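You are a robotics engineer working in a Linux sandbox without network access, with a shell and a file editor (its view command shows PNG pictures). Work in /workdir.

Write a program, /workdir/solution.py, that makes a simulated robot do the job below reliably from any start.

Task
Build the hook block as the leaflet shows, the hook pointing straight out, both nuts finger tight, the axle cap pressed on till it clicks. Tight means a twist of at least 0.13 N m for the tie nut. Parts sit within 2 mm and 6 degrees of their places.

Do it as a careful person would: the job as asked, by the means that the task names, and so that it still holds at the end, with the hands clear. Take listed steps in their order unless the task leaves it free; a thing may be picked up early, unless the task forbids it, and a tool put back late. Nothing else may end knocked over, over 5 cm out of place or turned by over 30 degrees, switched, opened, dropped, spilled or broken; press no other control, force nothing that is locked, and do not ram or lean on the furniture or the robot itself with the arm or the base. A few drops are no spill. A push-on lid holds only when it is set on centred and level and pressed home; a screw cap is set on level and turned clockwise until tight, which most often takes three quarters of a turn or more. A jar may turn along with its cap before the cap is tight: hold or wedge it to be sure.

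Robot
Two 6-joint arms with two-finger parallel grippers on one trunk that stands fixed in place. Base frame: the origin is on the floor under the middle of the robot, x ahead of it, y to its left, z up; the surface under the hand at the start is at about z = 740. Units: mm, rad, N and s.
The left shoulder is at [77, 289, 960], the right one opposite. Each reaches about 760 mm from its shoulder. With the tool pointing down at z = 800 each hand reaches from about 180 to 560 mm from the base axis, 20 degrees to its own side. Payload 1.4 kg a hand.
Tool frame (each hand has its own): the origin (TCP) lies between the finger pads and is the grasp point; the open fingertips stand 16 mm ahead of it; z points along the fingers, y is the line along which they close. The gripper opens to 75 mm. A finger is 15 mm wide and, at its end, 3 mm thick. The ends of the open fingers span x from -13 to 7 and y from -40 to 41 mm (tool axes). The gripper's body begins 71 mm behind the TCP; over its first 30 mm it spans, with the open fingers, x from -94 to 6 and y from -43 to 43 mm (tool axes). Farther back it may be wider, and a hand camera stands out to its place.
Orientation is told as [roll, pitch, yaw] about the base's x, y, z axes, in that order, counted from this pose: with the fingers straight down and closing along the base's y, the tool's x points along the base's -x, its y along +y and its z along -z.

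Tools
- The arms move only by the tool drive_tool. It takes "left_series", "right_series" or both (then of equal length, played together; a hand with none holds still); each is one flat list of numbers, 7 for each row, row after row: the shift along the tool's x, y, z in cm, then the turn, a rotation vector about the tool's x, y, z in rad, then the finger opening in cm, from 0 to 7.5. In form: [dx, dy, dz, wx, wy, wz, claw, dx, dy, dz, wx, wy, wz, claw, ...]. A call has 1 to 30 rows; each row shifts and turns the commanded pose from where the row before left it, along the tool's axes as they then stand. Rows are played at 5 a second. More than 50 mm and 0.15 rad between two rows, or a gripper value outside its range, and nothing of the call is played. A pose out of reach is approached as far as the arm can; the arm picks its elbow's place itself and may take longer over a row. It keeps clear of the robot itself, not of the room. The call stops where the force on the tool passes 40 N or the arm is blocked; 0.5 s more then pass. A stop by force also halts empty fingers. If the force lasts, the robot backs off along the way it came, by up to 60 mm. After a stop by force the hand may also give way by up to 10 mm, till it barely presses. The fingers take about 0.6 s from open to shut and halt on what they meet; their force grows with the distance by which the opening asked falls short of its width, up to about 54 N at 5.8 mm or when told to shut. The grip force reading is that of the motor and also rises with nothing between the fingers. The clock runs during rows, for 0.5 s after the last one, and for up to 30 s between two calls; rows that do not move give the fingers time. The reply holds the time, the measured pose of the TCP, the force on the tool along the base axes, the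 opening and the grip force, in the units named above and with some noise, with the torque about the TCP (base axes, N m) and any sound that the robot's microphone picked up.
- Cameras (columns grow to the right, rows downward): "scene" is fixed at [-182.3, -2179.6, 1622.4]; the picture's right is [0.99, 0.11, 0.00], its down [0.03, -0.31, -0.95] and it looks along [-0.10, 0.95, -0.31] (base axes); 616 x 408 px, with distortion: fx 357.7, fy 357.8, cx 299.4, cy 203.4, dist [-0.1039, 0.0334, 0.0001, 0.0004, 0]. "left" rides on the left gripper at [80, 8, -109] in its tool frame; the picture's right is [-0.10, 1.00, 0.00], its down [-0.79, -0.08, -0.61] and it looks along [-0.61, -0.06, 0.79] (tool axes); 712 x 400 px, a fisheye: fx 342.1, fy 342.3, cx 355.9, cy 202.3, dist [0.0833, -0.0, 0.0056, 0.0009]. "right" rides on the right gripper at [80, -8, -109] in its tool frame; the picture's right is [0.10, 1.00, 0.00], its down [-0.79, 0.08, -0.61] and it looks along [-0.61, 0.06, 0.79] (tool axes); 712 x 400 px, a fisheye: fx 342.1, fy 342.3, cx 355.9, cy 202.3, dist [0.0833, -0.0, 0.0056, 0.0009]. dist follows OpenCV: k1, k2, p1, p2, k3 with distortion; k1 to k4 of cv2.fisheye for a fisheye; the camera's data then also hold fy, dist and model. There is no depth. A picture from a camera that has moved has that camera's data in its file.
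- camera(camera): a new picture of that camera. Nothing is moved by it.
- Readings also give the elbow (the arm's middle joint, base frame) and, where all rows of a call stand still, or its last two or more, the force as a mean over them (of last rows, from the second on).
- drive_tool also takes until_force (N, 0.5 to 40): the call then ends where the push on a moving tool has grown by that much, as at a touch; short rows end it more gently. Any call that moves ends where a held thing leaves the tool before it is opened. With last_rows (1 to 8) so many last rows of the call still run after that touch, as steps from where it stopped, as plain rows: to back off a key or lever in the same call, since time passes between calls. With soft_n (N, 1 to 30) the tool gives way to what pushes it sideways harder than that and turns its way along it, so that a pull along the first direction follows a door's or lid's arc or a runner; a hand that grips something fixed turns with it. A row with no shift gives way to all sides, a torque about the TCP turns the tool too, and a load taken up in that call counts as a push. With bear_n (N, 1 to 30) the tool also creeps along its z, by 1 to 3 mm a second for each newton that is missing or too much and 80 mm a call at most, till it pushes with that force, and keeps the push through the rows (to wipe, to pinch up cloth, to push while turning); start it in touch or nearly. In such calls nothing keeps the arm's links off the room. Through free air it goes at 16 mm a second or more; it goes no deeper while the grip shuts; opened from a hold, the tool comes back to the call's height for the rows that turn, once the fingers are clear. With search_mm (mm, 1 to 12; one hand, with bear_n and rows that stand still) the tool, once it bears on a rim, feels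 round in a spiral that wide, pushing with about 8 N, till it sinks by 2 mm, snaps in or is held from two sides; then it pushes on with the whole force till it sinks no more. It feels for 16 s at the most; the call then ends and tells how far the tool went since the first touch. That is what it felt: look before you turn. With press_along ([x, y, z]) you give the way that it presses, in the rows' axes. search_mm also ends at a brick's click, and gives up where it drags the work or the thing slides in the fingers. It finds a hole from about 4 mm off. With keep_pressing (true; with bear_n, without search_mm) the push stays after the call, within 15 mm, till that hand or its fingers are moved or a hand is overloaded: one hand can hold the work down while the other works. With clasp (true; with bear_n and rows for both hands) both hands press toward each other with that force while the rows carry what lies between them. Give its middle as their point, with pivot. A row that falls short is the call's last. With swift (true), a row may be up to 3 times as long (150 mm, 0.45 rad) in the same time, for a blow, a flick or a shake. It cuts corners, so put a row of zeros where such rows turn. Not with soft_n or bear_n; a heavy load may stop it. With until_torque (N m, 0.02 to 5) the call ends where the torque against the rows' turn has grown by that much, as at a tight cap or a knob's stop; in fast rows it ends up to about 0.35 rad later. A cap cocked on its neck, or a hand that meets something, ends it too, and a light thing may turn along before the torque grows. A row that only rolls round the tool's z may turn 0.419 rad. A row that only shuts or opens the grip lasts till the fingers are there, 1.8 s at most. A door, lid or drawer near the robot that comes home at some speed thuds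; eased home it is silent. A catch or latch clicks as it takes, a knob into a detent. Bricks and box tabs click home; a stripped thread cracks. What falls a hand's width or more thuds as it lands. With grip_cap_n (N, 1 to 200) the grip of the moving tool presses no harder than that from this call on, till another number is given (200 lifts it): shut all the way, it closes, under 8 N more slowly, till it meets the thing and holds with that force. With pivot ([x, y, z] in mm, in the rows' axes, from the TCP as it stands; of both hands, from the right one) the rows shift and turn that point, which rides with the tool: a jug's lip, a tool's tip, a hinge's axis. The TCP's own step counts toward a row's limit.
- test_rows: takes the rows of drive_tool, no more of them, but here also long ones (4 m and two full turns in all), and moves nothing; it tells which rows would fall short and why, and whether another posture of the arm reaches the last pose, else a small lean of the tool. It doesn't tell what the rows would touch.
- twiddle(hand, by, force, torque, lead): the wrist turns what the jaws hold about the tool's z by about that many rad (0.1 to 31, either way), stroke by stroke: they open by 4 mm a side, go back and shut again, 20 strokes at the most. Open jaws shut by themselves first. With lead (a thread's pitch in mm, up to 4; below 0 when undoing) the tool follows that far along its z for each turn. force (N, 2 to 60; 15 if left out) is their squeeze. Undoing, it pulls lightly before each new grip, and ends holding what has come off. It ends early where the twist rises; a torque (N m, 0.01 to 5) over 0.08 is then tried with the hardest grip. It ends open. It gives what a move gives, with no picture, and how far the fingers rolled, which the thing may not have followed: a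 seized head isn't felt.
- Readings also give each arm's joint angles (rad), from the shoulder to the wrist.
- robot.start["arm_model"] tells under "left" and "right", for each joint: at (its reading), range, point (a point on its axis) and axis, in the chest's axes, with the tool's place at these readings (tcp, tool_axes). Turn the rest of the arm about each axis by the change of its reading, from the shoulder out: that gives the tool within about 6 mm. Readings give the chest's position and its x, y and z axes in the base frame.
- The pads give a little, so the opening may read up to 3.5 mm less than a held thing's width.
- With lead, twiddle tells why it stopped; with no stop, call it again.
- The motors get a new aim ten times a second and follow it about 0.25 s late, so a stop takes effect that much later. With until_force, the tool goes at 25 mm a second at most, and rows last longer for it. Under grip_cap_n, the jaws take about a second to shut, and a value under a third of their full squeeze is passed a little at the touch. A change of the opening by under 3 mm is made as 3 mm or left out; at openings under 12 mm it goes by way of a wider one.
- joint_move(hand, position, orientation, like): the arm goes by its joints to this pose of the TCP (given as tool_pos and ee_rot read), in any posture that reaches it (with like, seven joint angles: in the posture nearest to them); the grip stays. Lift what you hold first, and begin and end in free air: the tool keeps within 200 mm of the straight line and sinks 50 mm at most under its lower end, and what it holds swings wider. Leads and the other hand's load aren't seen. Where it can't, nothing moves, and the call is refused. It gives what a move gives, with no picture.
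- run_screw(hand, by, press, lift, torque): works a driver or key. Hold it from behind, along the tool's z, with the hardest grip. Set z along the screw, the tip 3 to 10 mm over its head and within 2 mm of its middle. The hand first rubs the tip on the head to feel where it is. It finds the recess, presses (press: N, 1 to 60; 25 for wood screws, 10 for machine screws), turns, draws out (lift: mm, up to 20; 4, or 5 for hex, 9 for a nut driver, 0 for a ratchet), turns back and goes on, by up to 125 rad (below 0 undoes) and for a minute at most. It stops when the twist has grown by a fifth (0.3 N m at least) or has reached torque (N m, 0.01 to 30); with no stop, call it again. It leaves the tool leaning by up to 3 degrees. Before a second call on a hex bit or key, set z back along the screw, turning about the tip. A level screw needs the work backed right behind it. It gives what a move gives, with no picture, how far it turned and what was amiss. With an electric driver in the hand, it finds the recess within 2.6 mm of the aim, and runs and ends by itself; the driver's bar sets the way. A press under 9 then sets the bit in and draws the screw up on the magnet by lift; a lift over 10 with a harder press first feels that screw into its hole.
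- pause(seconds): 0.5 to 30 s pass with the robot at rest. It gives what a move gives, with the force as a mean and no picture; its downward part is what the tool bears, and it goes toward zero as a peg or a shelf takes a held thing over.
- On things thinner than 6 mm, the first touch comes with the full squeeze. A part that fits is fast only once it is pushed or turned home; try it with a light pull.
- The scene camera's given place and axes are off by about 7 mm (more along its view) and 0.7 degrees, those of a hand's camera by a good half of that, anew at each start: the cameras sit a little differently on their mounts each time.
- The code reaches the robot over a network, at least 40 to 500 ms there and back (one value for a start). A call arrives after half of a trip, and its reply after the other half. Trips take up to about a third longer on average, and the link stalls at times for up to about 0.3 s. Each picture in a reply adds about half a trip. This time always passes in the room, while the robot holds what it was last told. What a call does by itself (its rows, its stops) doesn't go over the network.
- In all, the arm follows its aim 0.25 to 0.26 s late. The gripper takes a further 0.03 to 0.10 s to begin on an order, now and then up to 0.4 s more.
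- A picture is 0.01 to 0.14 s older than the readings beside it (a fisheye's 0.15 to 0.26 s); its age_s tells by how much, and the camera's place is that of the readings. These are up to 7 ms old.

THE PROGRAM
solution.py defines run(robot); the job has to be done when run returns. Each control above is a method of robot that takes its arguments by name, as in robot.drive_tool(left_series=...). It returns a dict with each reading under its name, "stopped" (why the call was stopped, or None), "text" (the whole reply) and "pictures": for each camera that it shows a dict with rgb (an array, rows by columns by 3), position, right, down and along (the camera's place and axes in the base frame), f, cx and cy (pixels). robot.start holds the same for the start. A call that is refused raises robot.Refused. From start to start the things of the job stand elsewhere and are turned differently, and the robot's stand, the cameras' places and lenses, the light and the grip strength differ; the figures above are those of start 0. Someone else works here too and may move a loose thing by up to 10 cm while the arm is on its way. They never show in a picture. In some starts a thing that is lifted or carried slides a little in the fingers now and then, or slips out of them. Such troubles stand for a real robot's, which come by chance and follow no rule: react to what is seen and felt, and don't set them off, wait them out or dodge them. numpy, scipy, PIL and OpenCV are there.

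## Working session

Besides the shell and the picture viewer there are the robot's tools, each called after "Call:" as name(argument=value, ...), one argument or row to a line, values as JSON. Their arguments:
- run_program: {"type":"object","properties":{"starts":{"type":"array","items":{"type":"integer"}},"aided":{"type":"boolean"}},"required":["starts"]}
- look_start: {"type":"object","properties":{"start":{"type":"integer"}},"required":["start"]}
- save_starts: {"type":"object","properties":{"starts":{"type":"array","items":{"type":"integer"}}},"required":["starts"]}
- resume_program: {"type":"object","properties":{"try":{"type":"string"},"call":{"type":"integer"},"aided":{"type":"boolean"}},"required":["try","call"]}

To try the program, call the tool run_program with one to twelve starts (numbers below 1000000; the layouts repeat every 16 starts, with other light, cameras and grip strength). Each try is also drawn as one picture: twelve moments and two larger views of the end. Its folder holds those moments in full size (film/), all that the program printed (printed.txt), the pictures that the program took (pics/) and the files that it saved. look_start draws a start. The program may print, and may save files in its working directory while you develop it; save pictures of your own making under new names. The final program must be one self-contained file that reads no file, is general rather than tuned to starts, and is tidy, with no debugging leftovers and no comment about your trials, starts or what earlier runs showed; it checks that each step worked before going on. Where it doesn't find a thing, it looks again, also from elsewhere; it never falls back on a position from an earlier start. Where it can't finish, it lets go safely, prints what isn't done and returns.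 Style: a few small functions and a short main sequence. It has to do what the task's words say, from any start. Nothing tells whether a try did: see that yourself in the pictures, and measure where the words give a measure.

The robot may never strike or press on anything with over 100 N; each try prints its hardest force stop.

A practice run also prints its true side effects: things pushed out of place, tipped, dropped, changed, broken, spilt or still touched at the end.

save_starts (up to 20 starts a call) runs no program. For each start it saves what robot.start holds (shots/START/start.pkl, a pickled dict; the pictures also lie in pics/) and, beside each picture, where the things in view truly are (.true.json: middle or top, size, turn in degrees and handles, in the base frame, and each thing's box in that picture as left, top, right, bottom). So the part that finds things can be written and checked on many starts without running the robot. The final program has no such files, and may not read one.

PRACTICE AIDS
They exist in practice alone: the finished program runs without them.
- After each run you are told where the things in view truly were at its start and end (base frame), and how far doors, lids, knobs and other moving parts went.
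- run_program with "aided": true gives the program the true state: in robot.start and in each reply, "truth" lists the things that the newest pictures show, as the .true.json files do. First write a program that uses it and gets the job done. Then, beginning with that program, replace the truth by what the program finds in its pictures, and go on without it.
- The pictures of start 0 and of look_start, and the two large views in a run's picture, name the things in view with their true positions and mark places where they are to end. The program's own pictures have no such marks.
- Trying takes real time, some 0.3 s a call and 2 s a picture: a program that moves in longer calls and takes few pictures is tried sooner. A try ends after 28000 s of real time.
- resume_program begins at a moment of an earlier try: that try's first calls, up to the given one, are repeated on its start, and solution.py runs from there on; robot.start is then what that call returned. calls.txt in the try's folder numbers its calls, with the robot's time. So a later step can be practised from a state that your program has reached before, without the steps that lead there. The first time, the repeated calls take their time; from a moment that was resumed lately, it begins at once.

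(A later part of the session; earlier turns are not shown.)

```bash
cd /workdir && cat src/f_parts.py src/g_finding.py
```

```text
# ---------------------------------------------------------------- parts
# A part's frame has its origin at the lowest point of its axis, as it sits in the block.

HOOK = np.array([(0, -25, 6), (0, -32, 6), (-1.4, -42, 6), (-7.7, -51.5, 6.2), (-14.6, -59.6, 6.7), (-18.6, -68.1, 7.1),
                 (-18.6, -75.8, 7.3), (-15.1, -83.4, 7.3), (-8.7, -88.8, 6.9), (-.2, -90.8, 6.6), (8.6, -88.6, 6.3),
                 (15.4, -82.7, 5.9), (18.4, -74.1, 4.8), (18.1, -63.8, 3.6)])
CHEEK_HOLES = (HOOK_HOLE, 7.05), (STUDS[0], 6.5), (AXLE, 8.5), (STUDS[1], 6.5)


def flip(height):
    return pose((0, 0, height), (np.pi, 0, 0))


def from_either_end(outline, height):
    """The outline of a part whose ends are alike, from that of its upper end."""
    def seen(eye):
        T = np.eye(4) if eye[2] > height / 2 else flip(height)
        points = outline(carry(T, eye))
        return np.hstack([carry(T, points[:, :3]), points[:, 3:6] @ T[:3, :3].T, points[:, 6:]])
    return seen


def ring_outline(radius, bore, height, cue):
    def outline(eye):
        top, bottom = (circle(0, 0, z, radius, cue, int(20 + 1.2 * radius)) for z in (height - .5, .5))
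        near = facing(top, eye)
        top[near, 6:] = ANY
        hole = circle(0, 0, height - .3, bore, DARK, 28 * bool(bore))
        side = [top[near], bottom[near], flanks(0, 0, 1, height - 1, radius, eye, cue)]
        return np.vstack(side + [top[~near], hole] * int(eye[2] - height > .12 * norm(eye)))
    return from_either_end(outline, height)


def washer_outline(eye):
    """From afar a washer is told by its blue; close by, where the hand shades it, by any edge."""
    close = norm(eye) < 162
    rim, hole = circle(0, 0, 2.8, 19, (0, 0, not close), 48), circle(0, 0, 2.8, 8.45, (0, 0, close - 1), 24)
    near, far = facing(rim, eye), ~facing(hole, eye)
    if close:
        return np.vstack([rim, hole, lowered(rim[near], 2.6), lowered(hole[far], 2.6)])
    return np.vstack([rim[~near], hole[~far], lowered(rim[near], .8), lowered(hole[far], 1.3)])


def sheave_outline(eye):
    top, bottom = (circle(0, 0, z, 41.8, DARK, 72) for z in (15.5, .5))
    top[facing(top, eye), 6:] = ANY
    return np.vstack([top, bottom[facing(bottom, eye)], circle(0, 0, 15.7, 12.5, ANY, 32)])


def nut_outline(eye):
    corners = circle(0, 0, 11.5, 10.9, count=6)[:, :3]
    top = np.vstack([line(a, b, ANY, 2) for a, b in zip(corners, np.roll(corners, -1, 0))])
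    near, hole = top[facing(top, eye)], circle(0, 0, 11.7, 6.3, ANY if norm(eye) < 162 else DARK, 24)
    if eye[2] < .6 * norm(eye):
        ridges = [line(corner, corner - (0, 0, 11), ANY, 1.5) for corner in corners if corner @ unit(eye * (1, 1, 0)) > -5]
        return np.vstack([lowered(near, 11), *ridges, *([top, hole] if eye[2] > .25 * norm(eye) else [near])])
    return np.vstack([top, hole] + [lowered(near, 11)] * int(norm(eye) < 162))


def crosshead_outline(eye):
    middle, half = np.array([0, 0, 28]), np.array([15.55, 21.4, 19.9])
    normals = np.vstack([np.eye(3), -np.eye(3)])
    lit = normals @ (eye - middle) > abs(normals) @ half
    parts = []
    for first, second in itertools.combinations(range(6), 2):
        centre, along = middle + (normals[first] + normals[second]) * half, np.cross(*normals[[first, second]]) * half
        if along.any() and (lit[first] or lit[second]):
            parts.append(line(centre - along * .9, centre + along * .9))
    parts += [circle(0, 0, z, 6.85, LIGHT, 24) for z, seen in ((54.7, lit[2]), (1.3, lit[5])) if seen]
    hook = np.vstack([np.linspace(a, b, 3, False) for a, b in zip(HOOK, HOOK[1:])])
    spine = np.c_[hook[:, :2], np.full(len(hook), 28)]
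    along = unit(np.gradient(spine, axis=0))
    aside = unit(np.cross(along, eye - spine)) * hook[:, 2:]
    return np.vstack(parts + [edge_points(spine + side * aside, side * along, (.3, -1.5, 0)) for side in (1, -1)])


def cheek_outline(eye):
    return np.vstack([slab(27, 94, 13, 7.5, 1, (.6, 0, -1), eye),
                      *(circle(0, y, 7.6, radius, DARK, 24) for y, radius in CHEEK_HOLES)])


def ring(radius, z):
    return circle(0, 0, z, radius, count=12)[:, :3]


def grip(z, tilt=0., x=0., y=0., yaw=0.):
    """The tool's pose on a part, with the lowest spot of the fingertips at this place."""
    lowest = -1.4 + 5.4 * np.clip(tilt / .3, -1, 1)
    return hand_pose(x, y, z, yaw, tilt) @ pose((-lowest, 0, -TIP))


def end_grip(roll, yaw):
    """A grip on the two end faces of the crosshead, rolled about the hook's shank."""
    return pose((0, 0, 28), (0, roll, 0)) @ grip(8, yaw=yaw)


def either_end(turns, height):
    return np.concatenate([turns, turns @ flip(height)])


def lying(height, turn=(0, 0, 0), anchor=(0, 0, 0)):
    """How a part lies: turned so, with a point of it at this height."""
    return pose((0, 0, height), turn) @ pose(-np.array(anchor))


def hook_ways(*ways):
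    return [lying(height, Rotation.from_euler('yx', (roll, dip)).as_matrix(), (0, 0, 28)) for height, roll, dip in ways]


TILTS = (0, .2, .4, .6, .75, .92, -.25, -.5, -.65)
ACROSS = np.pi / 2, -np.pi / 2
ROUND = np.array([spin(k * np.pi / 12) for k in range(24)])


@dataclasses.dataclass
class Look:
    """How a part shows on the table."""
    spot: tuple  # the colour and the bounds on the half width of its patch, and the point in the middle of that
    marks: list  # colours, with the points that show them
    ways: list = (np.eye(4),)  # the ways it lies, before a turn about the upright
    wobble: float = .004       # by how much it may lean otherwise than its ways
    odds: float = 1.

    def doubt(self):
        """How far a first guess at its pose may be off."""
        return spread(self.wobble, .2, 6, .3 + 20 * self.wobble)

    def and_leaning(self, *ways):
        """This look, and that of the part when it has come to lie on something."""
        colour, least, most, middle = self.spot
        return [self, Look((colour, least * .6, most, middle), self.marks, ways, .15, .9)]

    def and_lying(self, radius, height, turn=0.):
        """This look of a round part, and that of the part when it has fallen over."""
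        colour, way = self.spot[0], lying(radius, (0, np.pi / 2, 0), (0, 0, height / 2)) @ spin(turn)
        along = np.linspace((3 - height / 2, 0, 2 * radius), (height / 2 - 3, 0, 2 * radius), 8)
        around = circle(0, 0, 0, 1, count=12)[:, :3] * (height / 2 + 13, radius + 11, 0) + (0, 0, radius)
        marks = [(colour, carry(inv(way), along)), (other_than(colour), carry(inv(way), around))]
        return [self, Look((colour, 3, 20, carry(inv(way), (0, 0, 1.6 * radius))), marks, [way], odds=.9)]


def other_than(colour):
    return lambda *tint: ~colour(*tint)


@dataclasses.dataclass(eq=False)
class Kind:
    """A kind of part."""
    name: str
    count: int
    bodies: list      # its solids
    outline: object
    looks: list       # its usual look, and that after a fall if it differs
    grips: dict       # for each of the fingers' openings on it, the tool's poses
    force: float
    alike: np.ndarray  # the turns that leave it the same
    sway: float = .01  # by how much it may swing in the fingers
    play: float = .3   # by how much it may creep sideways in them
    spare: float = 14.  # how much wider than the part the fingers open
    holds: np.ndarray = None  # the poses, relative to its own, at which it can be taken
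    stands: list = (np.eye(4),)  # the ways in which it may be set down
    rough: list = ()  # openings and grips that only serve to move it to a better place

    def __post_init__(self):
        pairs = [(width, grip) for width, grips in self.grips.items() for grip in grips]
        self.exact = np.arange(len(pairs) + len(self.rough)) < len(pairs)
        self.widths, self.grips = map(np.array, zip(*pairs, *self.rough))
        self.holds = self.alike if self.holds is None else self.holds
        self.top = self.bodies[0][0][2, 3] + self.bodies[0][4]

    def solids(self, T):
        return [(T @ body[0], *body[1:]) for body in self.bodies]

    def turned(self, way):
        """All the different turns about the upright of a way to lie."""
        return ROUND[:24 // len(self.alike) if way[2, 2] == 1 else 24] @ way


def toppling(name, radius, height, outline, looks, grips, force, alike, rough=()):
    """A kind of round part of which there are two. One that has fallen over is turned and stood up in steps."""
    way = looks[1].ways[0]
    rough = [*rough, *((width, inv(way) @ grip(z, tilt, yaw=yaw)) for width, yaw in ((2 * radius, 0), (height, np.pi / 2))
                       for z, tilt in ((0, 0), (0, .4), (0, .75), (5, 0)))]
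    return Kind(name, 2, [post(0, 0, 0, radius, height)], outline, looks, grips, force, alike,
                holds=either_end(alike, height), stands=[np.eye(4), way], rough=rough)


WASHER = Kind('washer', 3, [post(0, 0, 0, 19, 3)], washer_outline,
              [Look((white, 11, 26, (0, 0, 3)),
                    [(white, ring(11.5, 3)), (white, ring(16.5, 3)), (other_than(white), ring(24, 3))],
                    [lying(0), lying(16), lying(5, (.25, 0, 0)), lying(10, (.55, 0, 0))], .15)],
              {38: [grip(z, tilt) for z in (0, -4) for tilt in TILTS]}, 50, ROUND, .05)
BUSH = toppling('bush', 12, 16, ring_outline(11.8, 8.45, 16, ANY),
                Look((bronze, 7, 22, (0, 0, 8)), [(bronze, ring(10, 16)), (bronze, ring(9, 7))]).and_lying(12, 16),
                {24: [grip(0, tilt) for tilt in TILTS]}, 40, ROUND)
SHEAVE = Kind('sheave', 2, [post(0, 0, 0, 42, 16)], sheave_outline,
              Look((grey, 35, 56, (0, 0, 12)), [(grey, ring(37, 16)), (grey, ring(24, 16))])
              .and_leaning(lying(16), lying(6, (.14, 0, 0)), lying(12, (.3, 0, 0))),
              {32.5: [grip(9, tilt, -4 * np.clip(tilt / .3, -1, 1), y) for y in (25, -25) for tilt in (0, .2, .4, .55, -.2)]},
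              60, ROUND, sway=.08, play=4, spare=9)
SPACER = toppling('spacer', 10, 42, ring_outline(9.9, 6.4, 42, ANY),
                  Look((grey, 6, 19, (0, 0, 42)), [(grey, ring(8.3, 42)), (dark, ring(2, 42))]).and_lying(10, 42),
                  {20: [grip(22, tilt) for tilt in TILTS]}, 40, ROUND)
HOOK_RESTS = hook_ways((28.6, 0, .25), (18, 1.57, -.15), (18, -1.57, -.15), (36.5, 0, 0), (28.6, np.pi, .25))
CROSSHEAD = Kind('crosshead', 1, [(pose((0, 0, 7.5)), 16, 22, 1, 41), post(0, 0, 0, 7, 56),
                                  (pose((0, -36, 22)), 6, 15, 1, 12), post(0, -73, 21, 25, 14)], crosshead_outline,
                 Look((scarlet, 13, 36, (0, -68, 28)),
                      [(scarlet, np.c_[HOOK[4:, :2], [28] * 10]), *((dark, ring(12, z) * (1, 1.4, 1)) for z in (17, 39))],
                      HOOK_RESTS, .15)
                 .and_leaning(*hook_ways(*((30 + 20 * dip, k * np.pi / 4, dip) for k in range(8) for dip in (-.1, .35)))),
                 {32: [grip(26, tilt, y=y, yaw=yaw) for yaw, y in zip(ACROSS, (-16, -11)) for tilt in (0, .2, .4, .6, -.25)],
                  44: [end_grip(side * roll, yaw) for yaw in (0, np.pi) for side in (1, -1) for roll in (.8, 1.57, 2.35)]},
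                 60, ROUND[:1], .2, 1.2, stands=HOOK_RESTS[:3])
CHEEK = Kind('drilled cheek', 1, [(pose(), 27, 94, 12, 8)], cheek_outline,
             Look((yellow, 18, 40, (0, 0, 8)),
                  [(yellow, rectangle(20, 84, 8, 8, ANY, 20)[:, :3]), (dark, np.array([(0, y, 8) for y, _ in CHEEK_HOLES]))],
                  [lying(0), lying(16)])
             .and_leaning(*(lying(10, side * np.array(turn)) for side in (1, -1) for turn in ((.1, 0, 0), (0, .35, 0)))),
             {54: [grip(0, tilt, yaw=yaw) for yaw in ACROSS for tilt in (0, .2, .4, .6, .75)]}, 60, ROUND[:1], sway=.05, spare=20,
             holds=np.array([pose((0, 0, -18 * abs(roll)), (0, roll, 0)) for roll in (0, .15, -.15, .3, -.3)]),
             rough=[(21, grip(2, tilt, x, AXLE, yaw)) for x in (16, -16) for yaw in ACROSS for tilt in (0, .3)])
NUT = toppling('nut', 11, 12, from_either_end(nut_outline, 12),
               Look((grey, 6, 17, (0, 0, 12)), [(grey, ring(8, 12))]).and_lying(9.5, 12, np.pi / 2),
               {19: [grip(0, tilt) for tilt in TILTS]}, 25, ROUND[::4], [(22, grip(0, tilt, yaw=np.pi / 2)) for tilt in (.92, -.65)])
CAP = Kind('axle cap', 1, [post(0, 0, 0, 13, 13)], ring_outline(12.8, 0, 12.5, DARK),
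           [Look((charcoal, 8, 21, (0, 0, 12)), [(charcoal, ring(9, 13)), (charcoal, ring(3, 13))])],
           {26: [grip(0, tilt) for tilt in TILTS]}, 25, ROUND)
HOOK_END = dataclasses.replace(CROSSHEAD, grips={49: [grip(20, tilt, -1.3, -73, yaw) for yaw in ACROSS for tilt in TILTS]})
KINDS = WASHER, BUSH, SHEAVE, SPACER, CROSSHEAD, CHEEK, NUT, CAP


@dataclasses.dataclass(eq=False)
class Part:
    """A part that has been seen: where it is, how well it matched, in which view and with which look."""
    kind: Kind
    T: np.ndarray
    score: float = 0.
    view: View = None
    look: Look = None

    def __post_init__(self):
        self.look = self.look or self.kind.looks[-1 if abs(self.T[2, 2]) < .5 else 0]

    def solids(self):
        return self.kind.solids(self.T)

    def middle(self):
        return carry(self.T, self.look.spot[3])

    def same_as(self, other):
        return self.kind is other.kind and norm(self.middle() - other.middle()) < .6 * self.kind.widths[0] + 4


# ---------------------------------------------------------------- finding things

SURE = .33


def colour_match(view, look, poses, solids=()):
    """For each pose, the share of a look's marks in sight that show their colour."""
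    hits, count = 0, 0
    for colour, points in look.marks:
        points = points @ poses[:, :3, :3].swapaxes(1, 2) + poses[:, None, :3, 3]
        seen = view.shows(points.reshape(-1, 3), solids).reshape(len(poses), -1)
        hits += (view.has(colour, view.project(points)) * seen).mean(1)
        count += seen.mean(1)
    return look.odds * hits / (count + .05 * len(look.marks))


def match(view, guess, doubt, solids=(), search=5):
    """A part fitted to a view."""
    T, edges, _ = view.fit(guess.kind.outline, guess.T, doubt, solids, search)
    return Part(guess.kind, T, edges * colour_match(view, guess.look, T[None], solids)[0], view, guess.look)


def sightings(view, kind, look, solids, areas):
    """What in a view might be a part of this kind with this look."""
    colour, least, most, middle = look.spot
    for pixel in view.spots(colour, least, most, areas):
        tries = []
        for way in look.ways:
            poses = kind.turned(way)
            centres = poses[:, :3, :3] @ middle + poses[:, :3, 3]
            place = view.on_level(pixel, centres[0, 2])
            poses[:, :3, 3] += place - centres
            shares = colour_match(view, look, poses)
            if shares.max() > .4 and view.shows(place[None], solids)[0]:
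                best = np.argsort(-shares)[:2] if np.ptp(shares) > .25 else range(0, len(poses), 2)
                tries += [match(view, Part(kind, poses[k], look=look), look.doubt(), solids) for k in best]
        yield from sorted(tries, key=lambda part: -part.score)[:2]


def agreed(part, views, solids):
    """A sighting refined in the views that have it nearest. Its score is how well the best three match."""
    views = [view for view in views if view.shows(part.middle()[None], solids)[0]]
    T, doubt, scores = part.T, part.look.doubt(), []
    for view in sorted(views, key=lambda view: (view is not part.view, norm(view.T[:3, 3] - part.middle())))[:5]:
        wider = doubt + spread(.01, .01, (norm(view.T[:3, 3] - part.middle()) / 220) ** 2, 1)
        fitted, edges, told = view.fit(part.kind.outline, T, wider, solids, 6)
        scores.append(edges * colour_match(view, part.look, fitted[None], solids)[0])
        if scores[-1] > .3:
            step, doubt = fuse(doubt, wider, gap(T, fitted), told)
            T = nudged(T, step)
    best = sorted(scores)[-3:]
    return dataclasses.replace(part, T=T, score=sum(best) / (len(best) + .2))


def vacant(solids):
    """Which cells of the ground these solids leave free."""
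    return np.all([distance_to(solid, GROUND) > 3 for solid in solids], axis=0)


def find_parts(views, solids, lost=None, areas=(True,)):
    """The parts that the views show, the surest first. One of the lost kind may have fallen."""
    seen = [part for view in views for kind in KINDS for look in kind.looks[:2 if kind is lost else 1]
            for part in sightings(view, kind, look, solids, areas if kind is lost else (True,)) if part.score > .3]
    tried = []
    for part in sorted(seen, key=lambda part: -part.score):
        if sum(other.same_as(part) and other.look is part.look for other in tried) < 3:
            tried.append(agreed(part, views, solids))
    found = []
    for part in sorted(tried, key=lambda part: -part.score):
        thick = [solid for other in found if WASHER not in (other.kind, part.kind) for solid in other.solids()]
        if part.score > SURE and not any(map(part.same_as, found)) and part.view.shows(part.middle()[None], thick)[0]:
            found.append(part)
    return found


def gone(part, views, solids):
    """Whether the views show a part's place, and none of them shows the part there."""
    points = carry(part.T, np.vstack([points for _, points in part.look.marks]))
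    scores = [match(view, part, part.look.doubt(), solids).score for view in views
              if norm(view.T[:3, 3] - part.middle()) < 400 and view.shows(points, solids).mean() > .7]
    return bool(scores) and max(scores) < .25


def ground_share(views, colour):
    """For each cell of the ground, the share of the views that show it in this colour."""
    free = np.array([view.sample(view.free, view.ground) for view in views])
    hits = np.array([view.has(colour, view.ground) for view in views])
    return (hits * free).sum(0) / (free.sum(0) + .1)


def patches(cells, least):
    """The connected patches among some cells that are more than so wide, as points."""
    cells = cv2.morphologyEx(np.uint8(cells), cv2.MORPH_OPEN, np.ones((least // CELL,) * 2, np.uint8))
    count, labels = cv2.connectedComponents(cells)
    return [GROUND[labels == k] for k in range(1, count)]


def find_table(views):
    """For each cell of the ground, how far it is from the table's edge."""
    top = np.zeros(GROUND.shape[:2], np.uint8)
    cells = (max(patches(ground_share(views, bare) > .6, 12), key=len) - GROUND[0, 0])[:, 1::-1] / CELL
    cv2.fillConvexPoly(top[1:, 1:], cv2.convexHull(np.int32(cells) - 1), 1)
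    return CELL * cv2.distanceTransform(top, cv2.DIST_L2, 5)


def find_leaflet(views):
    """The standing leaflet as a solid, found from the line on which its front meets the table."""
    for points in patches((ground_share(views, grey) > .5) & (ground_share(views, white) > .3), 12):
        ys = np.unique(points[:, 1])
        foot = np.array([(points[points[:, 1] == y, 0].min(), y) for y in ys])
        dx, dy, x, y = cv2.fitLine(np.float32(foot), cv2.DIST_L1, 0, .01, .01)[:, 0]
        ends = ys[abs(foot[:, 0] - x - (ys - y) * dx / dy) < 10]
        if len(ends) * CELL > 250:
            front = pose((x + (ends.mean() - y) * dx / dy, ends.mean(), 0)) @ spin(-np.arctan(dx / dy))
            return [(front @ pose(turn=(0, .35, 0)) @ pose((60, 0, 0)), 60, max(np.ptp(ends) / 2, 210), 0, 282)]
    return []


def find_rests(views, solids):
    """The low rests on the table as solids."""
    cells = (ground_share(views, charcoal) > .3) & (ground_share(views, bare) < .15) & vacant(solids)
    boxes = [long_axis(points) for points in patches(cells, 14)]
    return [(pose((*middle, 0)) @ spin(heading), width / 2, length / 2, 2, 16)
            for middle, heading, length, width in boxes if 55 < length < 240 and 25 < width < 90]
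```

```bash
cd /workdir && cat src/h_plan.py src/i_bench.py
```

```text
# ---------------------------------------------------------------- planning

TABLE = (pose((0, 0, -52)), 2000, 2000, 0, 50)
HOVER = 55.0
RELAY = 6.0
WRIST, CAMERA = (-44, 0, -200, 1), (80, 0, -109, 1)


@functools.cache
def hand_points(openings):
    """Points on the underside of the hand, with the fingers at these openings."""
    slices = finger_slices()
    layers = [a + (b - a) * share for a, b in zip(slices, slices[1:]) for share in (0, .25, .5, .75)]
    finger = np.vstack([np.linspace(layer[k], layer[k + 2], int((layer[2, 0] - layer[0, 0]) / 10) + 2)
                        for layer in layers for k in (0, 1)])
    body = itertools.product(range(-94, 7, 10), range(-45, 46, 10), [-55])
    back = [(x, y, z) for x, z in ((-94, -100), (-130, -130), (-130, -200)) for y in (-45, 0, 45)]
    camera = [(x, y, z) for x, z in ((60, -92), (73, -94), (86, -98), (94, -112), (102, -126), (102, -145))
              for y in range(-26, 27, 13)]
    return np.vstack([(finger + (0, opening / 2, 0)) * (1, side, 1) for opening in openings for side in (1, -1)]
                     + [*body, *back, *camera])


def crowding(tools, openings, solids):
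    """A cost for how near the hand is to the solids at each tool pose; endless where it would hit one."""
    cost = np.zeros(len(tools))
    for solid in solids:
        close = np.flatnonzero(distance_to(solid, tools[:, :3, 3]) < 150)
        for near in np.array_split(close, len(close) // 200 + 1):
            points = hand_points(openings) @ tools[near, :3, :3].swapaxes(1, 2) + tools[near, None, :3, 3] + (0, 0, 3)
            room = distance_to(solid, points).min(1)
            cost[near] += np.where(room < 1.5, np.inf, 2 * np.exp(-room / 4))
    return cost


def strain(arm, tools):
    """A cost for how awkward each tool pose, and one above it, is for the arm; endless out of reach."""
    poses = np.array([tools, raised(tools, 35)])
    q, reached = arm.solve(poses)
    spare = np.minimum(q - arm.range[:, 0], arm.range[:, 1] - q)
    cost = (np.exp(-spare / .1).sum(-1) + np.exp((.9 - q[..., 2]) / .2) + np.exp((q[..., 2] - 2.6) / .08)).mean(0)
    for point, nearest in (WRIST, 265), (CAMERA, 178):
        cost += np.exp((nearest - (inv(arm.base) @ tools @ point)[:, 0]) / 15)
    cost += sum(10 * np.exp(-norm(q[0] - bad, axis=1) / .4) for bad in arm.failed)
    reached = reached.all(0)
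    for frames in *(inv(arm.base) @ poses[:, reached]), *arm.chain(q[:, reached])[0]:
        cost[reached] += crowding(frames, (OPEN,), [BEAM])
    return np.where(reached, cost + 5 * (1 + tools[:, 2, 2]) + 5 * abs(tools[:, 2, 1]), np.inf)


def rate(arm, kind, poses, solids, held=False):
    """The cost of holding a part at each of these poses with each of its grips, or as it is held now."""
    grips, widths = (inv(arm.held)[None], [arm.span]) if held else (kind.grips, kind.widths)
    tools = poses.reshape(-1, 1, 4, 4) @ grips
    near = norm(tools[..., :3, 3] - carry(arm.base, arm.points[1]), axis=2) < 800
    cost = np.where(near & (tools[..., 2, 2] < -.4) & (abs(tools[..., 2, 1]) < .6), 0., np.inf)
    if np.isfinite(cost).any():
        cost[cost == 0] = strain(arm, tools[cost == 0])
    for k, width in enumerate(widths):
        possible = np.isfinite(cost[:, k])
        if possible.any():
            cost[possible, k] += crowding(tools[possible, k], (width - 2, width + kind.spare), [TABLE, *solids])
    return cost.reshape(poses.shape[:-2] + (-1,))


@dataclasses.dataclass
class Seat:
    """A part's place in the block, and the height at which it enters its shaft or hole."""
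    kind: Kind
    y: float
    z: float
    mouth: float

    def pose(self):
        return pose((0, self.y, self.z))

    def holds(self, part):
        """Whether a part sits as deep and as level as it should; nuts and the cap are only set on."""
        slack = 3 if self.kind in (NUT, CAP) else 1
        return part.T[2, 3] < self.z + 1.7 * slack and norm(part.T[:2, 2]) < .06 * slack

    def releases(self):
        """The poses at which the part can be let go, and a cost for how far it then slides."""
        heights = np.unique(np.maximum(self.mouth - np.array([7, 15, 28, 42, 70]), self.z))
        poses = np.concatenate([raised(self.pose(), z - self.z) @ self.kind.alike for z in heights])
        return poses, (poses[:, 2, 3] - self.z) / 25


@dataclasses.dataclass
class Move:
    """An arm takes a part, with its tool at part.T @ reach, and carries it by a grip to a goal."""
    cost: float
    arm: Arm
    part: Part
    reach: np.ndarray
    grip: int
    goal: np.ndarray
    seats: bool


def free_places(bench, kind, middle):
    """Poses in which a part can be set down on the table, the nearest to a point first, each with its like poses."""
    grid = np.mgrid[-160:180:40, -340:350:40, 0:1].reshape(3, -1).T
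    grid = grid[norm(grid[:, :2] - middle[:2], axis=1).argsort()]
    turns = np.concatenate([kind.turned(way)[::2] for way in kind.stands])
    poses = (np.array([pose(place) for place in grid])[:, None] @ turns).reshape(-1, 4, 4)
    points = np.vstack([carry(T, rectangle(x, y, 0, z, ANY, 12)[:, :3]) for T, x, y, _, top in kind.bodies for z in (0, top)])
    points = (points @ poses[:, :3, :3].swapaxes(1, 2) + poses[:, None, :3, 3]) * (1, 1, 0)
    room = np.min([distance_to(solid, points + (0, 0, solid[0][2, 3])).min(1) for solid in bench.solids()], axis=0)
    inland = View.sample(bench.inland, (points - GROUND[0, 0])[..., 1::-1] / CELL).min(1)
    return poses[(room > 12) & (inland > 20)][:min(18 * len(turns), 3000 // len(kind.alike)), None] @ kind.alike


def relays(bench, kind, puts):
    """Free places, and for each arm the cost of setting a part down there with each grip and going on from there."""
    places = free_places(bench, kind, carry(bench.arms[0].base, (380, 0, 0)))
    rates = {arm: rate(arm, kind, places, bench.solids()) for arm in bench.arms}
    carrying = {arm: puts[arm].min(0) for arm in bench.arms}
    for _ in range(3):
        onward = RELAY + np.min([(rates[arm].min(1) + carrying[arm]).min(1) for arm in bench.arms], axis=0)
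        costs = {arm: (rates[arm] + onward[:, None, None]).reshape(-1, len(kind.grips)) for arm in bench.arms}
        carrying = {arm: np.minimum(carrying[arm], costs[arm].min(0)) for arm in bench.arms}
    return places.reshape(-1, 4, 4), costs


def plan(bench, seat):
    """The best next move towards filling a seat: straight there, or to a free place for a better grip."""
    kind, (goals, slides) = seat.kind, seat.releases()
    puts = {arm: np.where(kind.exact, rate(arm, kind, goals, bench.solids(kind)) + slides[:, None], np.inf)
            for arm in bench.arms}
    parts = [part for part in bench.loose if part.kind is kind and part.score > SURE * bool(bench.known(kind))]
    askew = abs(kind.holds[:, 2:3, 2]) < .999
    takes = {(arm, part): rate(arm, kind, part.T @ kind.holds, bench.solids(part)) + bench.awkward(arm, part) + askew
             + 6 * ~kind.exact for arm in bench.arms for part in parts}

    def moves(goals, costs, seats):
        for (arm, part), take in takes.items():
            take = np.where(askew & seats, np.inf, take)
            total = take.min(0) + costs[arm]
            goal, grip = np.unravel_index(total.argmin(), total.shape)
            reach = kind.holds[take[:, grip].argmin()] @ kind.grips[grip]
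            yield Move(total.min(), arm, part, reach, grip, goals[goal], seats)

    best = min(moves(goals, puts, True), key=lambda move: move.cost)
    if best.cost > RELAY + 2 + min(take.min() for take in takes.values()):
        best = min(best, *moves(*relays(bench, kind, puts), False), key=lambda move: move.cost)
    if not np.isfinite(best.cost):
        raise Trouble(f'the {kind.name} is out of reach')
    return best


def handiest(bench, costs_for, name):
    """Makes way for the arm with the least of some costs. Returns it and the index of that cost."""
    costs = {arm: costs_for(arm) + .3 * (arm is not bench.busy) for arm in bench.arms}
    arm = min(costs, key=lambda arm: costs[arm].min())
    if not np.isfinite(costs[arm].min()):
        raise Trouble(f'{name} is out of reach')
    return bench.use(arm), costs[arm].argmin()


def best_goal(bench, arm, goals, costs=0):
    """The goal that is the easiest to reach, as the part now lies in the fingers."""
    costs = costs + rate(arm, arm.kind, goals, bench.solids(), held=True)[:, 0]
    if not np.isfinite(costs.min()):
        raise Trouble(f'the {arm.kind.name} lies badly in the fingers')
    return goals[costs.argmin()]
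# ---------------------------------------------------------------- the bench

class Bench:
    """The two arms and what is known of the things on the table."""

    def __init__(self, robot):
        self.arms = [Arm(robot, 'right'), Arm(robot, 'left')]
        self.busy = self.arms[1]
        self.fixtures, self.built, self.loose, self.doubted, self.inland = [], [], [], [], None

    def survey(self):
        views = [view for arm in self.arms for view in calibrate(self.use(arm))]
        self.fixtures, self.inland = find_leaflet(views), find_table(views)
        self.notice(views)
        self.fixtures += find_rests(views, self.solids())
        self.fixtures += [(raised(part.T, -part.T[2, 3]), 16, 75, 2, 13) for part in self.loose
                          if part.kind is CHEEK and part.T[2, 3] > 8]

    def use(self, arm):
        """Moves the other arm out of the way."""
        if self.busy is not arm:
            self.busy.park()
            self.busy = arm
        return arm

    def block(self, without=None):
        return JIG_SOLIDS + [solid for part in self.built if part is not without for solid in part.solids()]

    def solids(self, without=None):
        """Everything on the table, but for a part or a kind of parts."""
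        others = [part for part in self.loose if without not in (part, part.kind)]
        return self.block(without) + self.fixtures + [solid for part in others for solid in part.solids()]

    def awkward(self, arm, part):
        """A cost for taking this part now: washers that lie on things go first, then parts close to the block."""
        raised_washers = [other for other in self.loose if other.kind is WASHER and other.T[2, 3] > 3]
        if part.kind is WASHER:
            cost = 5 * (len(raised_washers) > 0) * (part not in raised_washers)
        else:
            cost = sum(20 * (distance_to(part.solids()[0], other.T[:3, 3]) < 19) for other in raised_washers)
        return cost + .3 * (arm is not self.busy) + min(3, norm(part.T[:2, 3] - (60, AXLE)) / 50)

    def notice(self, views, lost=None):
        """Brings the list of loose parts up to date. Sightings where a close look found nothing count for less."""
        solids = self.block() + self.fixtures[:1]
        placed = [Part(CHEEK, pose((0, 0, 8))), *self.built]
        found = [part for part in find_parts(views, solids, lost, (True, vacant(JIG_SOLIDS + self.fixtures)))
                 if not any(map(part.same_as, placed))]
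        for part in found:
            part.score *= .7 ** sum(map(part.same_as, self.doubted))
        kept = [part for part in self.loose if not any(map(part.same_as, found)) and not gone(part, views, solids)]
        ranked = sorted(found + kept, key=lambda part: -part.score)
        self.loose = [part for kind in KINDS for part in [part for part in ranked if part.kind is kind][:self.left(kind)]]

    def left(self, kind):
        return kind.count - sum(part.kind is kind for part in self.built)

    def known(self, kind, least=SURE):
        return sum(part.kind is kind and part.score > least for part in self.loose)

    def search(self, kind):
        """Looks over the table, from ever new places, until all parts of this kind are known, or at least one."""
        for lift, yaw in (0, 0), (-60, .9), (-60, -.9):
            for arm in sorted(self.arms, key=lambda arm: arm is not self.busy):
                if self.known(kind) == self.left(kind):
                    return
                self.notice([self.use(arm).look() for _ in tour(self.use(arm), lift, yaw)], kind)
            if self.known(kind):
                return
        if not self.known(kind, 0):
            raise Trouble(f'no {kind.name} was found')
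```

```bash
cd /workdir && cat src/j_handling.py src/k_fastening.py src/y_steps.py src/z_main.py
```

```text
# ---------------------------------------------------------------- handling

def locate(bench, arm, part, search):
    """Corrects a part's pose from a close look. Returns whether it is seen there."""
    seen = match(arm.look(), part, spread(max(.015, part.look.wobble / 2), .1, 5, 2.5), bench.solids(), search)
    if seen.score > .25:
        part.T = seen.T
    return seen.score > .25


def reach_for(bench, arm, move):
    """Brings the open fingers round a part. Returns whether they stand on what it lies on."""
    arm.opening = OPEN
    arm.travel(raised(move.part.T @ move.reach, HOVER))
    if not locate(bench, arm, move.part, 16):
        bench.doubted.append(move.part)
        raise Trouble(f'the {move.part.kind.name} is no longer in its place')
    arm.go(raised(move.part.T @ move.reach, 26), 2)
    locate(bench, arm, move.part, 6)
    arm.opening, tool = arm.span + move.part.kind.spare, move.part.T @ move.reach
    arm.go(raised(tool, 22))
    below = carry(raised(tool, -5), [(x, side * (arm.span / 2 + 2), TIP) for x in (-6, 4) for side in (1, -1)])
    standing = min(distance_to(solid, below).min() for solid in [TABLE, *bench.solids()]) < 0
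    arm.drive([arm.as_read(raised(tool, 3 * standing))], 6)
    if standing:
        arm.press(3)
    return standing


def take(bench, move):
    """Grips a part, measures how it lies in the fingers and lifts it."""
    arm, part, kind = bench.use(move.arm), move.part, move.part.kind
    arm.span, arm.grip = kind.widths[move.grip], kind.grips[move.grip]
    bench.loose.remove(part)
    standing = reach_for(bench, arm, move)
    tool = part.T @ move.reach
    if norm(gap(arm.tool(), tool)[3:]) < 8:
        arm.jaws(0, kind.force)
    arm.kind = kind
    if not arm.holds():
        let_go(arm)
        raise Trouble(f'the fingers missed the {kind.name}')
    offset = gap(arm.tool(), tool)[3:]
    flush = standing and abs(offset[2]) < 4 and abs(part.T[2, 2]) > .98
    guess = arm.tool() @ pose(offset * (1, 1, not flush) @ tool[:3, :3] * (1, 0, 1)) @ inv(arm.grip)
    T, arm.match, _ = arm.look().fit(kind.outline, guess, spread(.025, .04, 2.2, .35 if flush else 1.3), search=10)
    arm.held = arm.taken = inv(arm.tool()) @ (T if arm.match > .25 else guess)
    arm.lift(30)


def watch(bench, arm, most=.19):
    """Looks at the jig and at the held part, which may have sunk or swung a little. Returns whether it is seen."""
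    if not arm.holds():
        raise Trouble(f'the {arm.kind.name} left the fingers')
    view, outline, sway = arm.look(), arm.kind.outline, arm.kind.sway
    arm.learn(view, arm.q, bench.block() + arm.kind.solids(arm.load()))
    tool, pads = view.T @ inv(arm.mount), pose((0, 0, TIP - 4))
    lever = np.eye(6)
    lever[3:, :3] = np.cross(np.eye(3), (tool @ arm.taken - tool @ pads)[:3, 3]).T
    firm = lever @ spread(sway, .04, .15 + 5 * sway, .6) @ lever.T
    loose = lever @ spread(sway, .04, arm.kind.play, 3) @ lever.T
    T, seen, _ = view.fit(outline, tool @ arm.taken, firm, start=tool @ arm.held)
    swings = [pads @ pose(turn=k * sway * axis) @ inv(pads) for axis in np.eye(3)[:2] for k in range(-4, 5)]
    slid, better, _ = max((view.fit(outline, tool @ swing @ arm.taken, loose, search=22) for swing in swings),
                          key=lambda fit: fit[1])
    if better > max(.3, seen + (.08 if seen < .8 * arm.match else .2)):
        T, seen, arm.taken = slid, better, inv(tool) @ slid
    if seen < max(.2, .45 * arm.match):
        return False
    arm.held = inv(tool) @ T
    if norm(rotvec(arm.grip @ arm.held)) > most:
        raise Trouble(f'the {arm.kind.name} lies badly in the fingers')
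    return True


def align(bench, arm, goal):
    """Brings the held part to a pose."""
    for tries in range(8):
        watch(bench, arm)
        miss = gap(arm.load(), goal)
        if norm(miss[3:5]) < .45 + .15 * tries and abs(miss[5]) < 2.5 and norm(miss[:3]) < .02 + .004 * tries:
            return
        arm.go(goal @ inv(arm.held), .4)


def let_go(arm):
    arm.jaws(arm.span + arm.kind.spare)
    arm.kind = None
    arm.rise()


def set_down(bench, arm, wish=None):
    """Puts the held part down on a free place, the one wished for or else the easiest. The table sets it straight."""
    arm.held = inv(arm.grip)
    places = free_places(bench, arm.kind, arm.load()[:3, 3]).reshape(-1, 4, 4) if wish is None else wish[None]
    place = raised(best_goal(bench, arm, raised(places, 6), -RELAY * places[:, 2, 2]), -6)
    arm.travel(raised(place, 45) @ arm.grip)
    arm.drive([arm.as_read(raised(place, 6) @ arm.grip)], 8)
    arm.press(3)
    bench.loose.append(Part(arm.kind, place, .5))
    let_go(arm)


def enter(bench, arm, seat):
    """Lowers the held part onto its shaft or into its hole. Returns whether it is in."""
    for radius, depth in (.7, arm.load()[2, 3] - seat.mouth + 3), (1.3, 0):
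        arm.stir(radius, depth)
        arm.shift((0, 0, -4 if depth else -2), 2)
        seen, T = watch(bench, arm, .4), arm.load()
        if not seen or T[2, 2] < .96 or norm(T[:2, 3] - (0, seat.y)) > 5:
            return False
        if T[2, 3] < seat.mouth - 4.6:
            return True
    arm.gauge(seat.mouth - .2)
    return False


def sound(bench, arm, seat):
    """Stands the held part beside its hole for a moment, to learn just how it lies in the fingers."""
    spot = pose((0, seat.y - 16, seat.mouth))
    arm.travel(raised(spot, 20) @ inv(arm.held))
    watch(bench, arm)
    arm.go(raised(spot, 6) @ inv(arm.held), 1.5)
    arm.press(3, 12)
    watch(bench, arm)
    arm.gauge(seat.mouth)
    arm.lift(30)


def insert(bench, arm, seat):
    """Takes the held part to its seat, lowers it as far as the fingers can follow and lets go.

    Distances along the camera's line of sight are the least sure, so further tries aim a little off along it.
    """
    if seat.kind is CROSSHEAD:
        sound(bench, arm, seat)
    for bias in 0, -.7, .9, -1.6:
        goal = best_goal(bench, arm, *seat.releases())
        ahead = unit((goal @ inv(arm.held))[:3, 0] * (1, 1, 0))
        entry = pose(bias * ahead) @ raised(goal, seat.mouth - goal[2, 3])
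        arm.travel(raised(entry, 20) @ inv(arm.held))
        align(bench, arm, raised(entry, 3.5))
        if enter(bench, arm, seat):
            arm.shift((0, 0, min(0, goal[2, 3] - arm.load()[2, 3])), 5, until_force=15)
            if goal[2, 3] < seat.z + 1:
                arm.press(3)
            return let_go(arm)
        arm.rise()
    raise Trouble(f'the {seat.kind.name} did not go on')


def recover(bench):
    """After trouble, sets down what the hand still holds. Returns whether the hand has lost a part."""
    arm = bench.busy
    arm.rise()
    if arm.holds():
        try:
            set_down(bench, arm)
        except Trouble:
            if arm.holds():
                raise
    lost, arm.kind = arm.kind is not None, None
    return lost


# ---------------------------------------------------------------- checking a seat

LEANS = [np.eye(4)] + [pose(turn=lean * T[:3, 0]) for T in ROUND[::3] for lean in (.14, .28)]


def on_shaft(view, seat, solids):
    """The part on a seat's shaft, at the height and with the lean that fit best."""
    kind, leaning = seat.kind, seat.kind in (WASHER, SHEAVE, CHEEK)
    turns = LEANS if leaning else {NUT: ROUND[:4], CROSSHEAD: ROUND[range(-6, 7)]}.get(kind, ROUND[:1])
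    heights = np.arange(0, seat.mouth - seat.z + 2, 3.6)
    poses = np.array([raised(seat.pose(), z) @ turn for z in heights for turn in turns])
    likely = colour_match(view, kind.looks[0], poses, solids) - poses[:, 2, 3] / 500 + (poses[:, 2, 3] < seat.z + 12)
    doubt = spread(.06 if leaning else .01, .15, 1 if kind is SHEAVE else .25, 3)
    tries = [match(view, Part(kind, poses[k]), doubt, solids, 0) for k in np.argsort(-likely)[:4 * len(turns) + 24]]
    return max(tries, key=lambda part: part.score + .06 * seat.holds(part))


def inspect(bench, seat):
    """Looks at a seat, from other sides too if need be. Returns the part there, home or not, or else None."""
    arm = bench.busy
    arm.opening = OPEN
    for yaw in 0, .8, -.8:
        arm.travel(arm.drawn_in(hand_pose(0, seat.y, 140, yaw, .15) @ pose((15, 0, 0)))[0])
        view = arm.look()
        arm.learn(view, arm.q, bench.block() + seat.kind.solids(seat.pose()))
        part = on_shaft(view, seat, bench.block())
        if part.score > .27:
            return part
    return None


def touch(bench, part, seat, opening):
    """Sets the fingertips, opened so far along its lean, on the top of a part in the block. Returns the arm."""
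    lean, top = part.T[:3, 2] * (1, 1, 0), part.T[2, 3] + part.kind.top
    grips = np.array([grip(top + 4 + norm(lean) * opening / 2, tilt) for tilt in TILTS])
    tools = (pose((0, seat.y, 0)) @ ROUND[:, None] @ grips).reshape(-1, 4, 4)
    others = [solid for solid in bench.solids(part) if solid[0][2, 3] + solid[4] > top + 4]
    room = crowding(raised(tools, -12), (opening,), others) + 25 * norm(np.cross(tools[:, :3, 1], lean), axis=1)
    arm, best = handiest(bench, lambda arm: strain(arm, tools) + room, f'the top of the {part.kind.name}')
    tool, arm.opening = tools[best], opening
    arm.travel(raised(tool, max(20, STUD_TOP + TIP + 8 - tool[2, 3])))
    arm.learn(arm.look(), arm.q, bench.block() + part.solids())
    arm.go(tool, 1)
    arm.press(4, 12)
    return arm


def settle(bench, seat):
    """Checks that a part is on its seat, and pushes it home if it sticks. Returns it, or None if it is not there."""
    for force in 20, 26, 30, 30, None:
        part = inspect(bench, seat)
        if part is None or seat.holds(part):
            return part
        if force:
            arm = touch(bench, part, seat, min(44, 1.6 * part.kind.bodies[0][1]))
            arm.press(force / 2, 10)
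            arm.press(force, 10)
            arm.rise()
    raise Trouble(f'the {seat.kind.name} sticks above its seat')
# ---------------------------------------------------------------- nuts and cap

PITCH = 1.75
TWIST = .25


def plan_stroke(bench, nut):
    """The arm, the tool's first pose on the nut and the angle of the best clockwise stroke."""
    options = []
    for arm in bench.arms:
        costs = rate(arm, NUT, nut.T @ ROUND[::2], bench.solids(nut)) + (arm is not bench.busy)
        for flats in 1, 2, 3:
            worst = np.max([np.roll(costs, k, 0) for k in range(2 * flats + 1)], axis=0)[::2]
            flat, grip = np.unravel_index(worst.argmin(), worst.shape)
            reach = raised(NUT.alike[flat] @ NUT.grips[grip], 2.5)
            options.append((worst.min() - 3 * np.log(flats), arm, reach, flats * np.pi / 3))
    cost, *stroke = min(options, key=lambda option: option[0])
    if not np.isfinite(cost):
        raise Trouble('a nut is out of reach')
    return stroke


def straddle(bench, arm, nut, reach, lead):
    """Opens the fingers, sets them round a nut and corrects its pose. Returns how far they fell short at first."""
    arm.opening, goal = 36, arm.as_read(nut.T @ reach)
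    if norm(gap(arm.reading, goal)[3:]) > 20:
        arm.travel(raised(nut.T @ reach, 20))
        arm.go(nut.T @ reach, 1)
    else:
        halfway = nut.T @ spin((arm.solve(nut.T @ reach)[0] - arm.q)[5] / 2) @ reach
        arm.drive([arm.reading, arm.as_read(halfway), nudged(goal, lead)], 85, swift=True)
    short, view = gap(arm.reading, goal), arm.look()
    arm.learn(view, arm.q, bench.block())
    T, edges, _ = view.fit(NUT.outline, nut.T, spread(.02, .15, .7, 1), search=4)
    if edges > .25:
        nut.T = nudged(nut.T, gap(nut.T, T) * (0, 0, 1, 0, 0, 1))
    if norm(gap(arm.tool(), nut.T @ reach) * (15, 15, 15, 1, 1, .6)) > 1.8:
        arm.go(nut.T @ reach, 1.2)
    return short


def twist(arm, nut, angle, pace):
    """Grips the nut and turns it clockwise till it resists. Returns by how much it turned."""
    axis, first, arm.opening = nut.T[:3, 3], arm.tool(), 0
    way = arm.as_read(np.array([pose(axis - (0, 0, PITCH * turn / (2 * np.pi))) @ spin(-turn) @ pose(-axis) @ first
                                for turn in np.linspace(0, angle, int(angle / pace) + 2)]))
    arm.drive(pose((arm.reading - way[0])[:3, 3]) @ way, 120, 1, swift=pace > .15, until_torque=TWIST, grip_cap_n=32)
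    turned = -rotvec(arm.tool() @ inv(first) @ spin(angle / 2))[2] + angle / 2
    nut.T = raised(nut.T, -PITCH * turned / (2 * np.pi)) @ spin(-turned)
    return turned


def tighten(bench, nut):
    """Runs a nut down its stud, stroke by stroke, till it sits on the cheek and withstands two fresh strokes."""
    lead, stalls = np.zeros(6), 0
    for _ in range(70):
        arm, reach, angle = plan_stroke(bench, nut)
        lead = (.9 * lead + .6 * straddle(bench, bench.use(arm), nut, reach, lead)).clip(-3, 3)
        left = nut.T[2, 3] - BLOCK_TOP
        if left > 8.5:
            arm.jaws(0, 32)
            arm.press(3)
        turned = twist(arm, nut, angle, .25 if left > 2.2 else .1)
        if arm.width < 15:
            raise Trouble('a nut is no longer on its stud')
        stalls = stalls + 1 if arm.reply['stopped'] and turned < .35 and left < 1.8 else 0
        if stalls == 2:
            arm.jaws(36)
            return arm.rise()
    raise Trouble('a nut did not get tight')


def snap_on(bench, cap, seat):
    """Presses on the cap with shut fingers, ever harder, till it clicks."""
    arm = touch(bench, cap, seat, 0)
    for force in 8, 14, 20, 26, 30:
        arm.press(force, 10)
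        if any(hand.clicked for hand in bench.arms):
            return arm.rise()
    raise Trouble('the axle cap did not click')


def straighten(bench, seat):
    """Checks that the hook points straight out, and swings it there if it does not."""
    bench.built = [part for part in bench.built if part.kind is not CROSSHEAD]
    for _ in range(4):
        hook = inspect(bench, seat)
        if hook is None:
            break
        if abs(rotvec(hook.T)[2]) < .055:
            return
        way = np.array([seat.pose() @ spin(yaw) for yaw in np.linspace(rotvec(hook.T)[2], 0, 8)])
        arm, grip = handiest(bench, lambda arm: rate(arm, HOOK_END, way, bench.solids()).max(0), 'the hook')
        tools, arm.opening = way @ HOOK_END.grips[grip], OPEN
        arm.travel(raised(tools[0], 30))
        arm.go(tools[0], 1)
        arm.jaws(0, 15)
        arm.drive(arm.as_read(tools[1:]), 10)
        arm.jaws(OPEN)
        arm.rise()
    raise Trouble('the hook was not seen to point straight out')


# ---------------------------------------------------------------- the job

SEATS = [Seat(WASHER, AXLE, 16, AXLE_TOP), Seat(BUSH, AXLE, 19, AXLE_TOP), Seat(SHEAVE, AXLE, 19, AXLE_TOP),
         Seat(WASHER, AXLE, 35, AXLE_TOP), Seat(BUSH, AXLE, 38, AXLE_TOP), Seat(SHEAVE, AXLE, 38, AXLE_TOP),
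         Seat(WASHER, AXLE, 54, AXLE_TOP), *(Seat(SPACER, y, 16, STUD_TOP) for y in STUDS),
         Seat(CROSSHEAD, HOOK_HOLE, 8.5, CHEEK_TOP), Seat(CHEEK, 0, 58, STUD_TOP),
         *(Seat(NUT, y, 76, STUD_TOP) for y in STUDS), Seat(CAP, AXLE, 67.5, AXLE_TOP)]


def fetch(bench, seat):
    """Takes a part to its seat, or a step nearer. Returns whether it may now be there."""
    move = plan(bench, seat)
    try:
        take(bench, move)
        if move.seats:
            insert(bench, move.arm, seat)
        else:
            set_down(bench, move.arm, move.goal)
        return move.seats
    except Trouble:
        move.arm.failed.append(move.arm.q)
        return recover(bench)


def fill(bench, seat):
    """Fetches parts for a seat till one is seen to sit there. Returns it."""
    for _ in range(12):
        bench.search(seat.kind)
        part = fetch(bench, seat) and settle(bench, seat)
        if part:
            return part
    raise Trouble(f'the {seat.kind.name} could not be put in its place')


def build(bench, seat):
    """One step of the leaflet."""
    for arm in bench.arms:
        arm.failed, arm.clicked = [], False
    part = fill(bench, seat)
    part.T = seat.pose() @ spin(rotvec(part.T)[2])
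    bench.built.append(part)
    if seat.kind is NUT:
        tighten(bench, part)
    if seat.kind is CAP:
        snap_on(bench, part, seat)


def withdraw(bench):
    """Sets down what the hand may still hold, and takes the hand clear of the work."""
    arm = bench.busy
    if arm.kind is None:
        arm.jaws(max(arm.opening, arm.width + 14) if arm.width < 60 else OPEN)
    with contextlib.suppress(Trouble):
        recover(bench)
    if arm.holds():
        for _ in range(3):
            arm.press(3, 30)
        let_go(arm)
    with contextlib.suppress(Trouble):
        arm.park()


def run(robot):
    bench, left = Bench(robot), list(SEATS)
    try:
        bench.survey()
        while left:
            build(bench, left[0])
            left.pop(0)
        straighten(bench, next(seat for seat in SEATS if seat.kind is CROSSHEAD))
        print('The hook block is built.')
    except (Trouble, robot.Refused) as trouble:
        print(f'Stopped: {trouble}. Not done:', ', '.join([seat.kind.name for seat in left] + ['hook straight out']))
    withdraw(bench)
```

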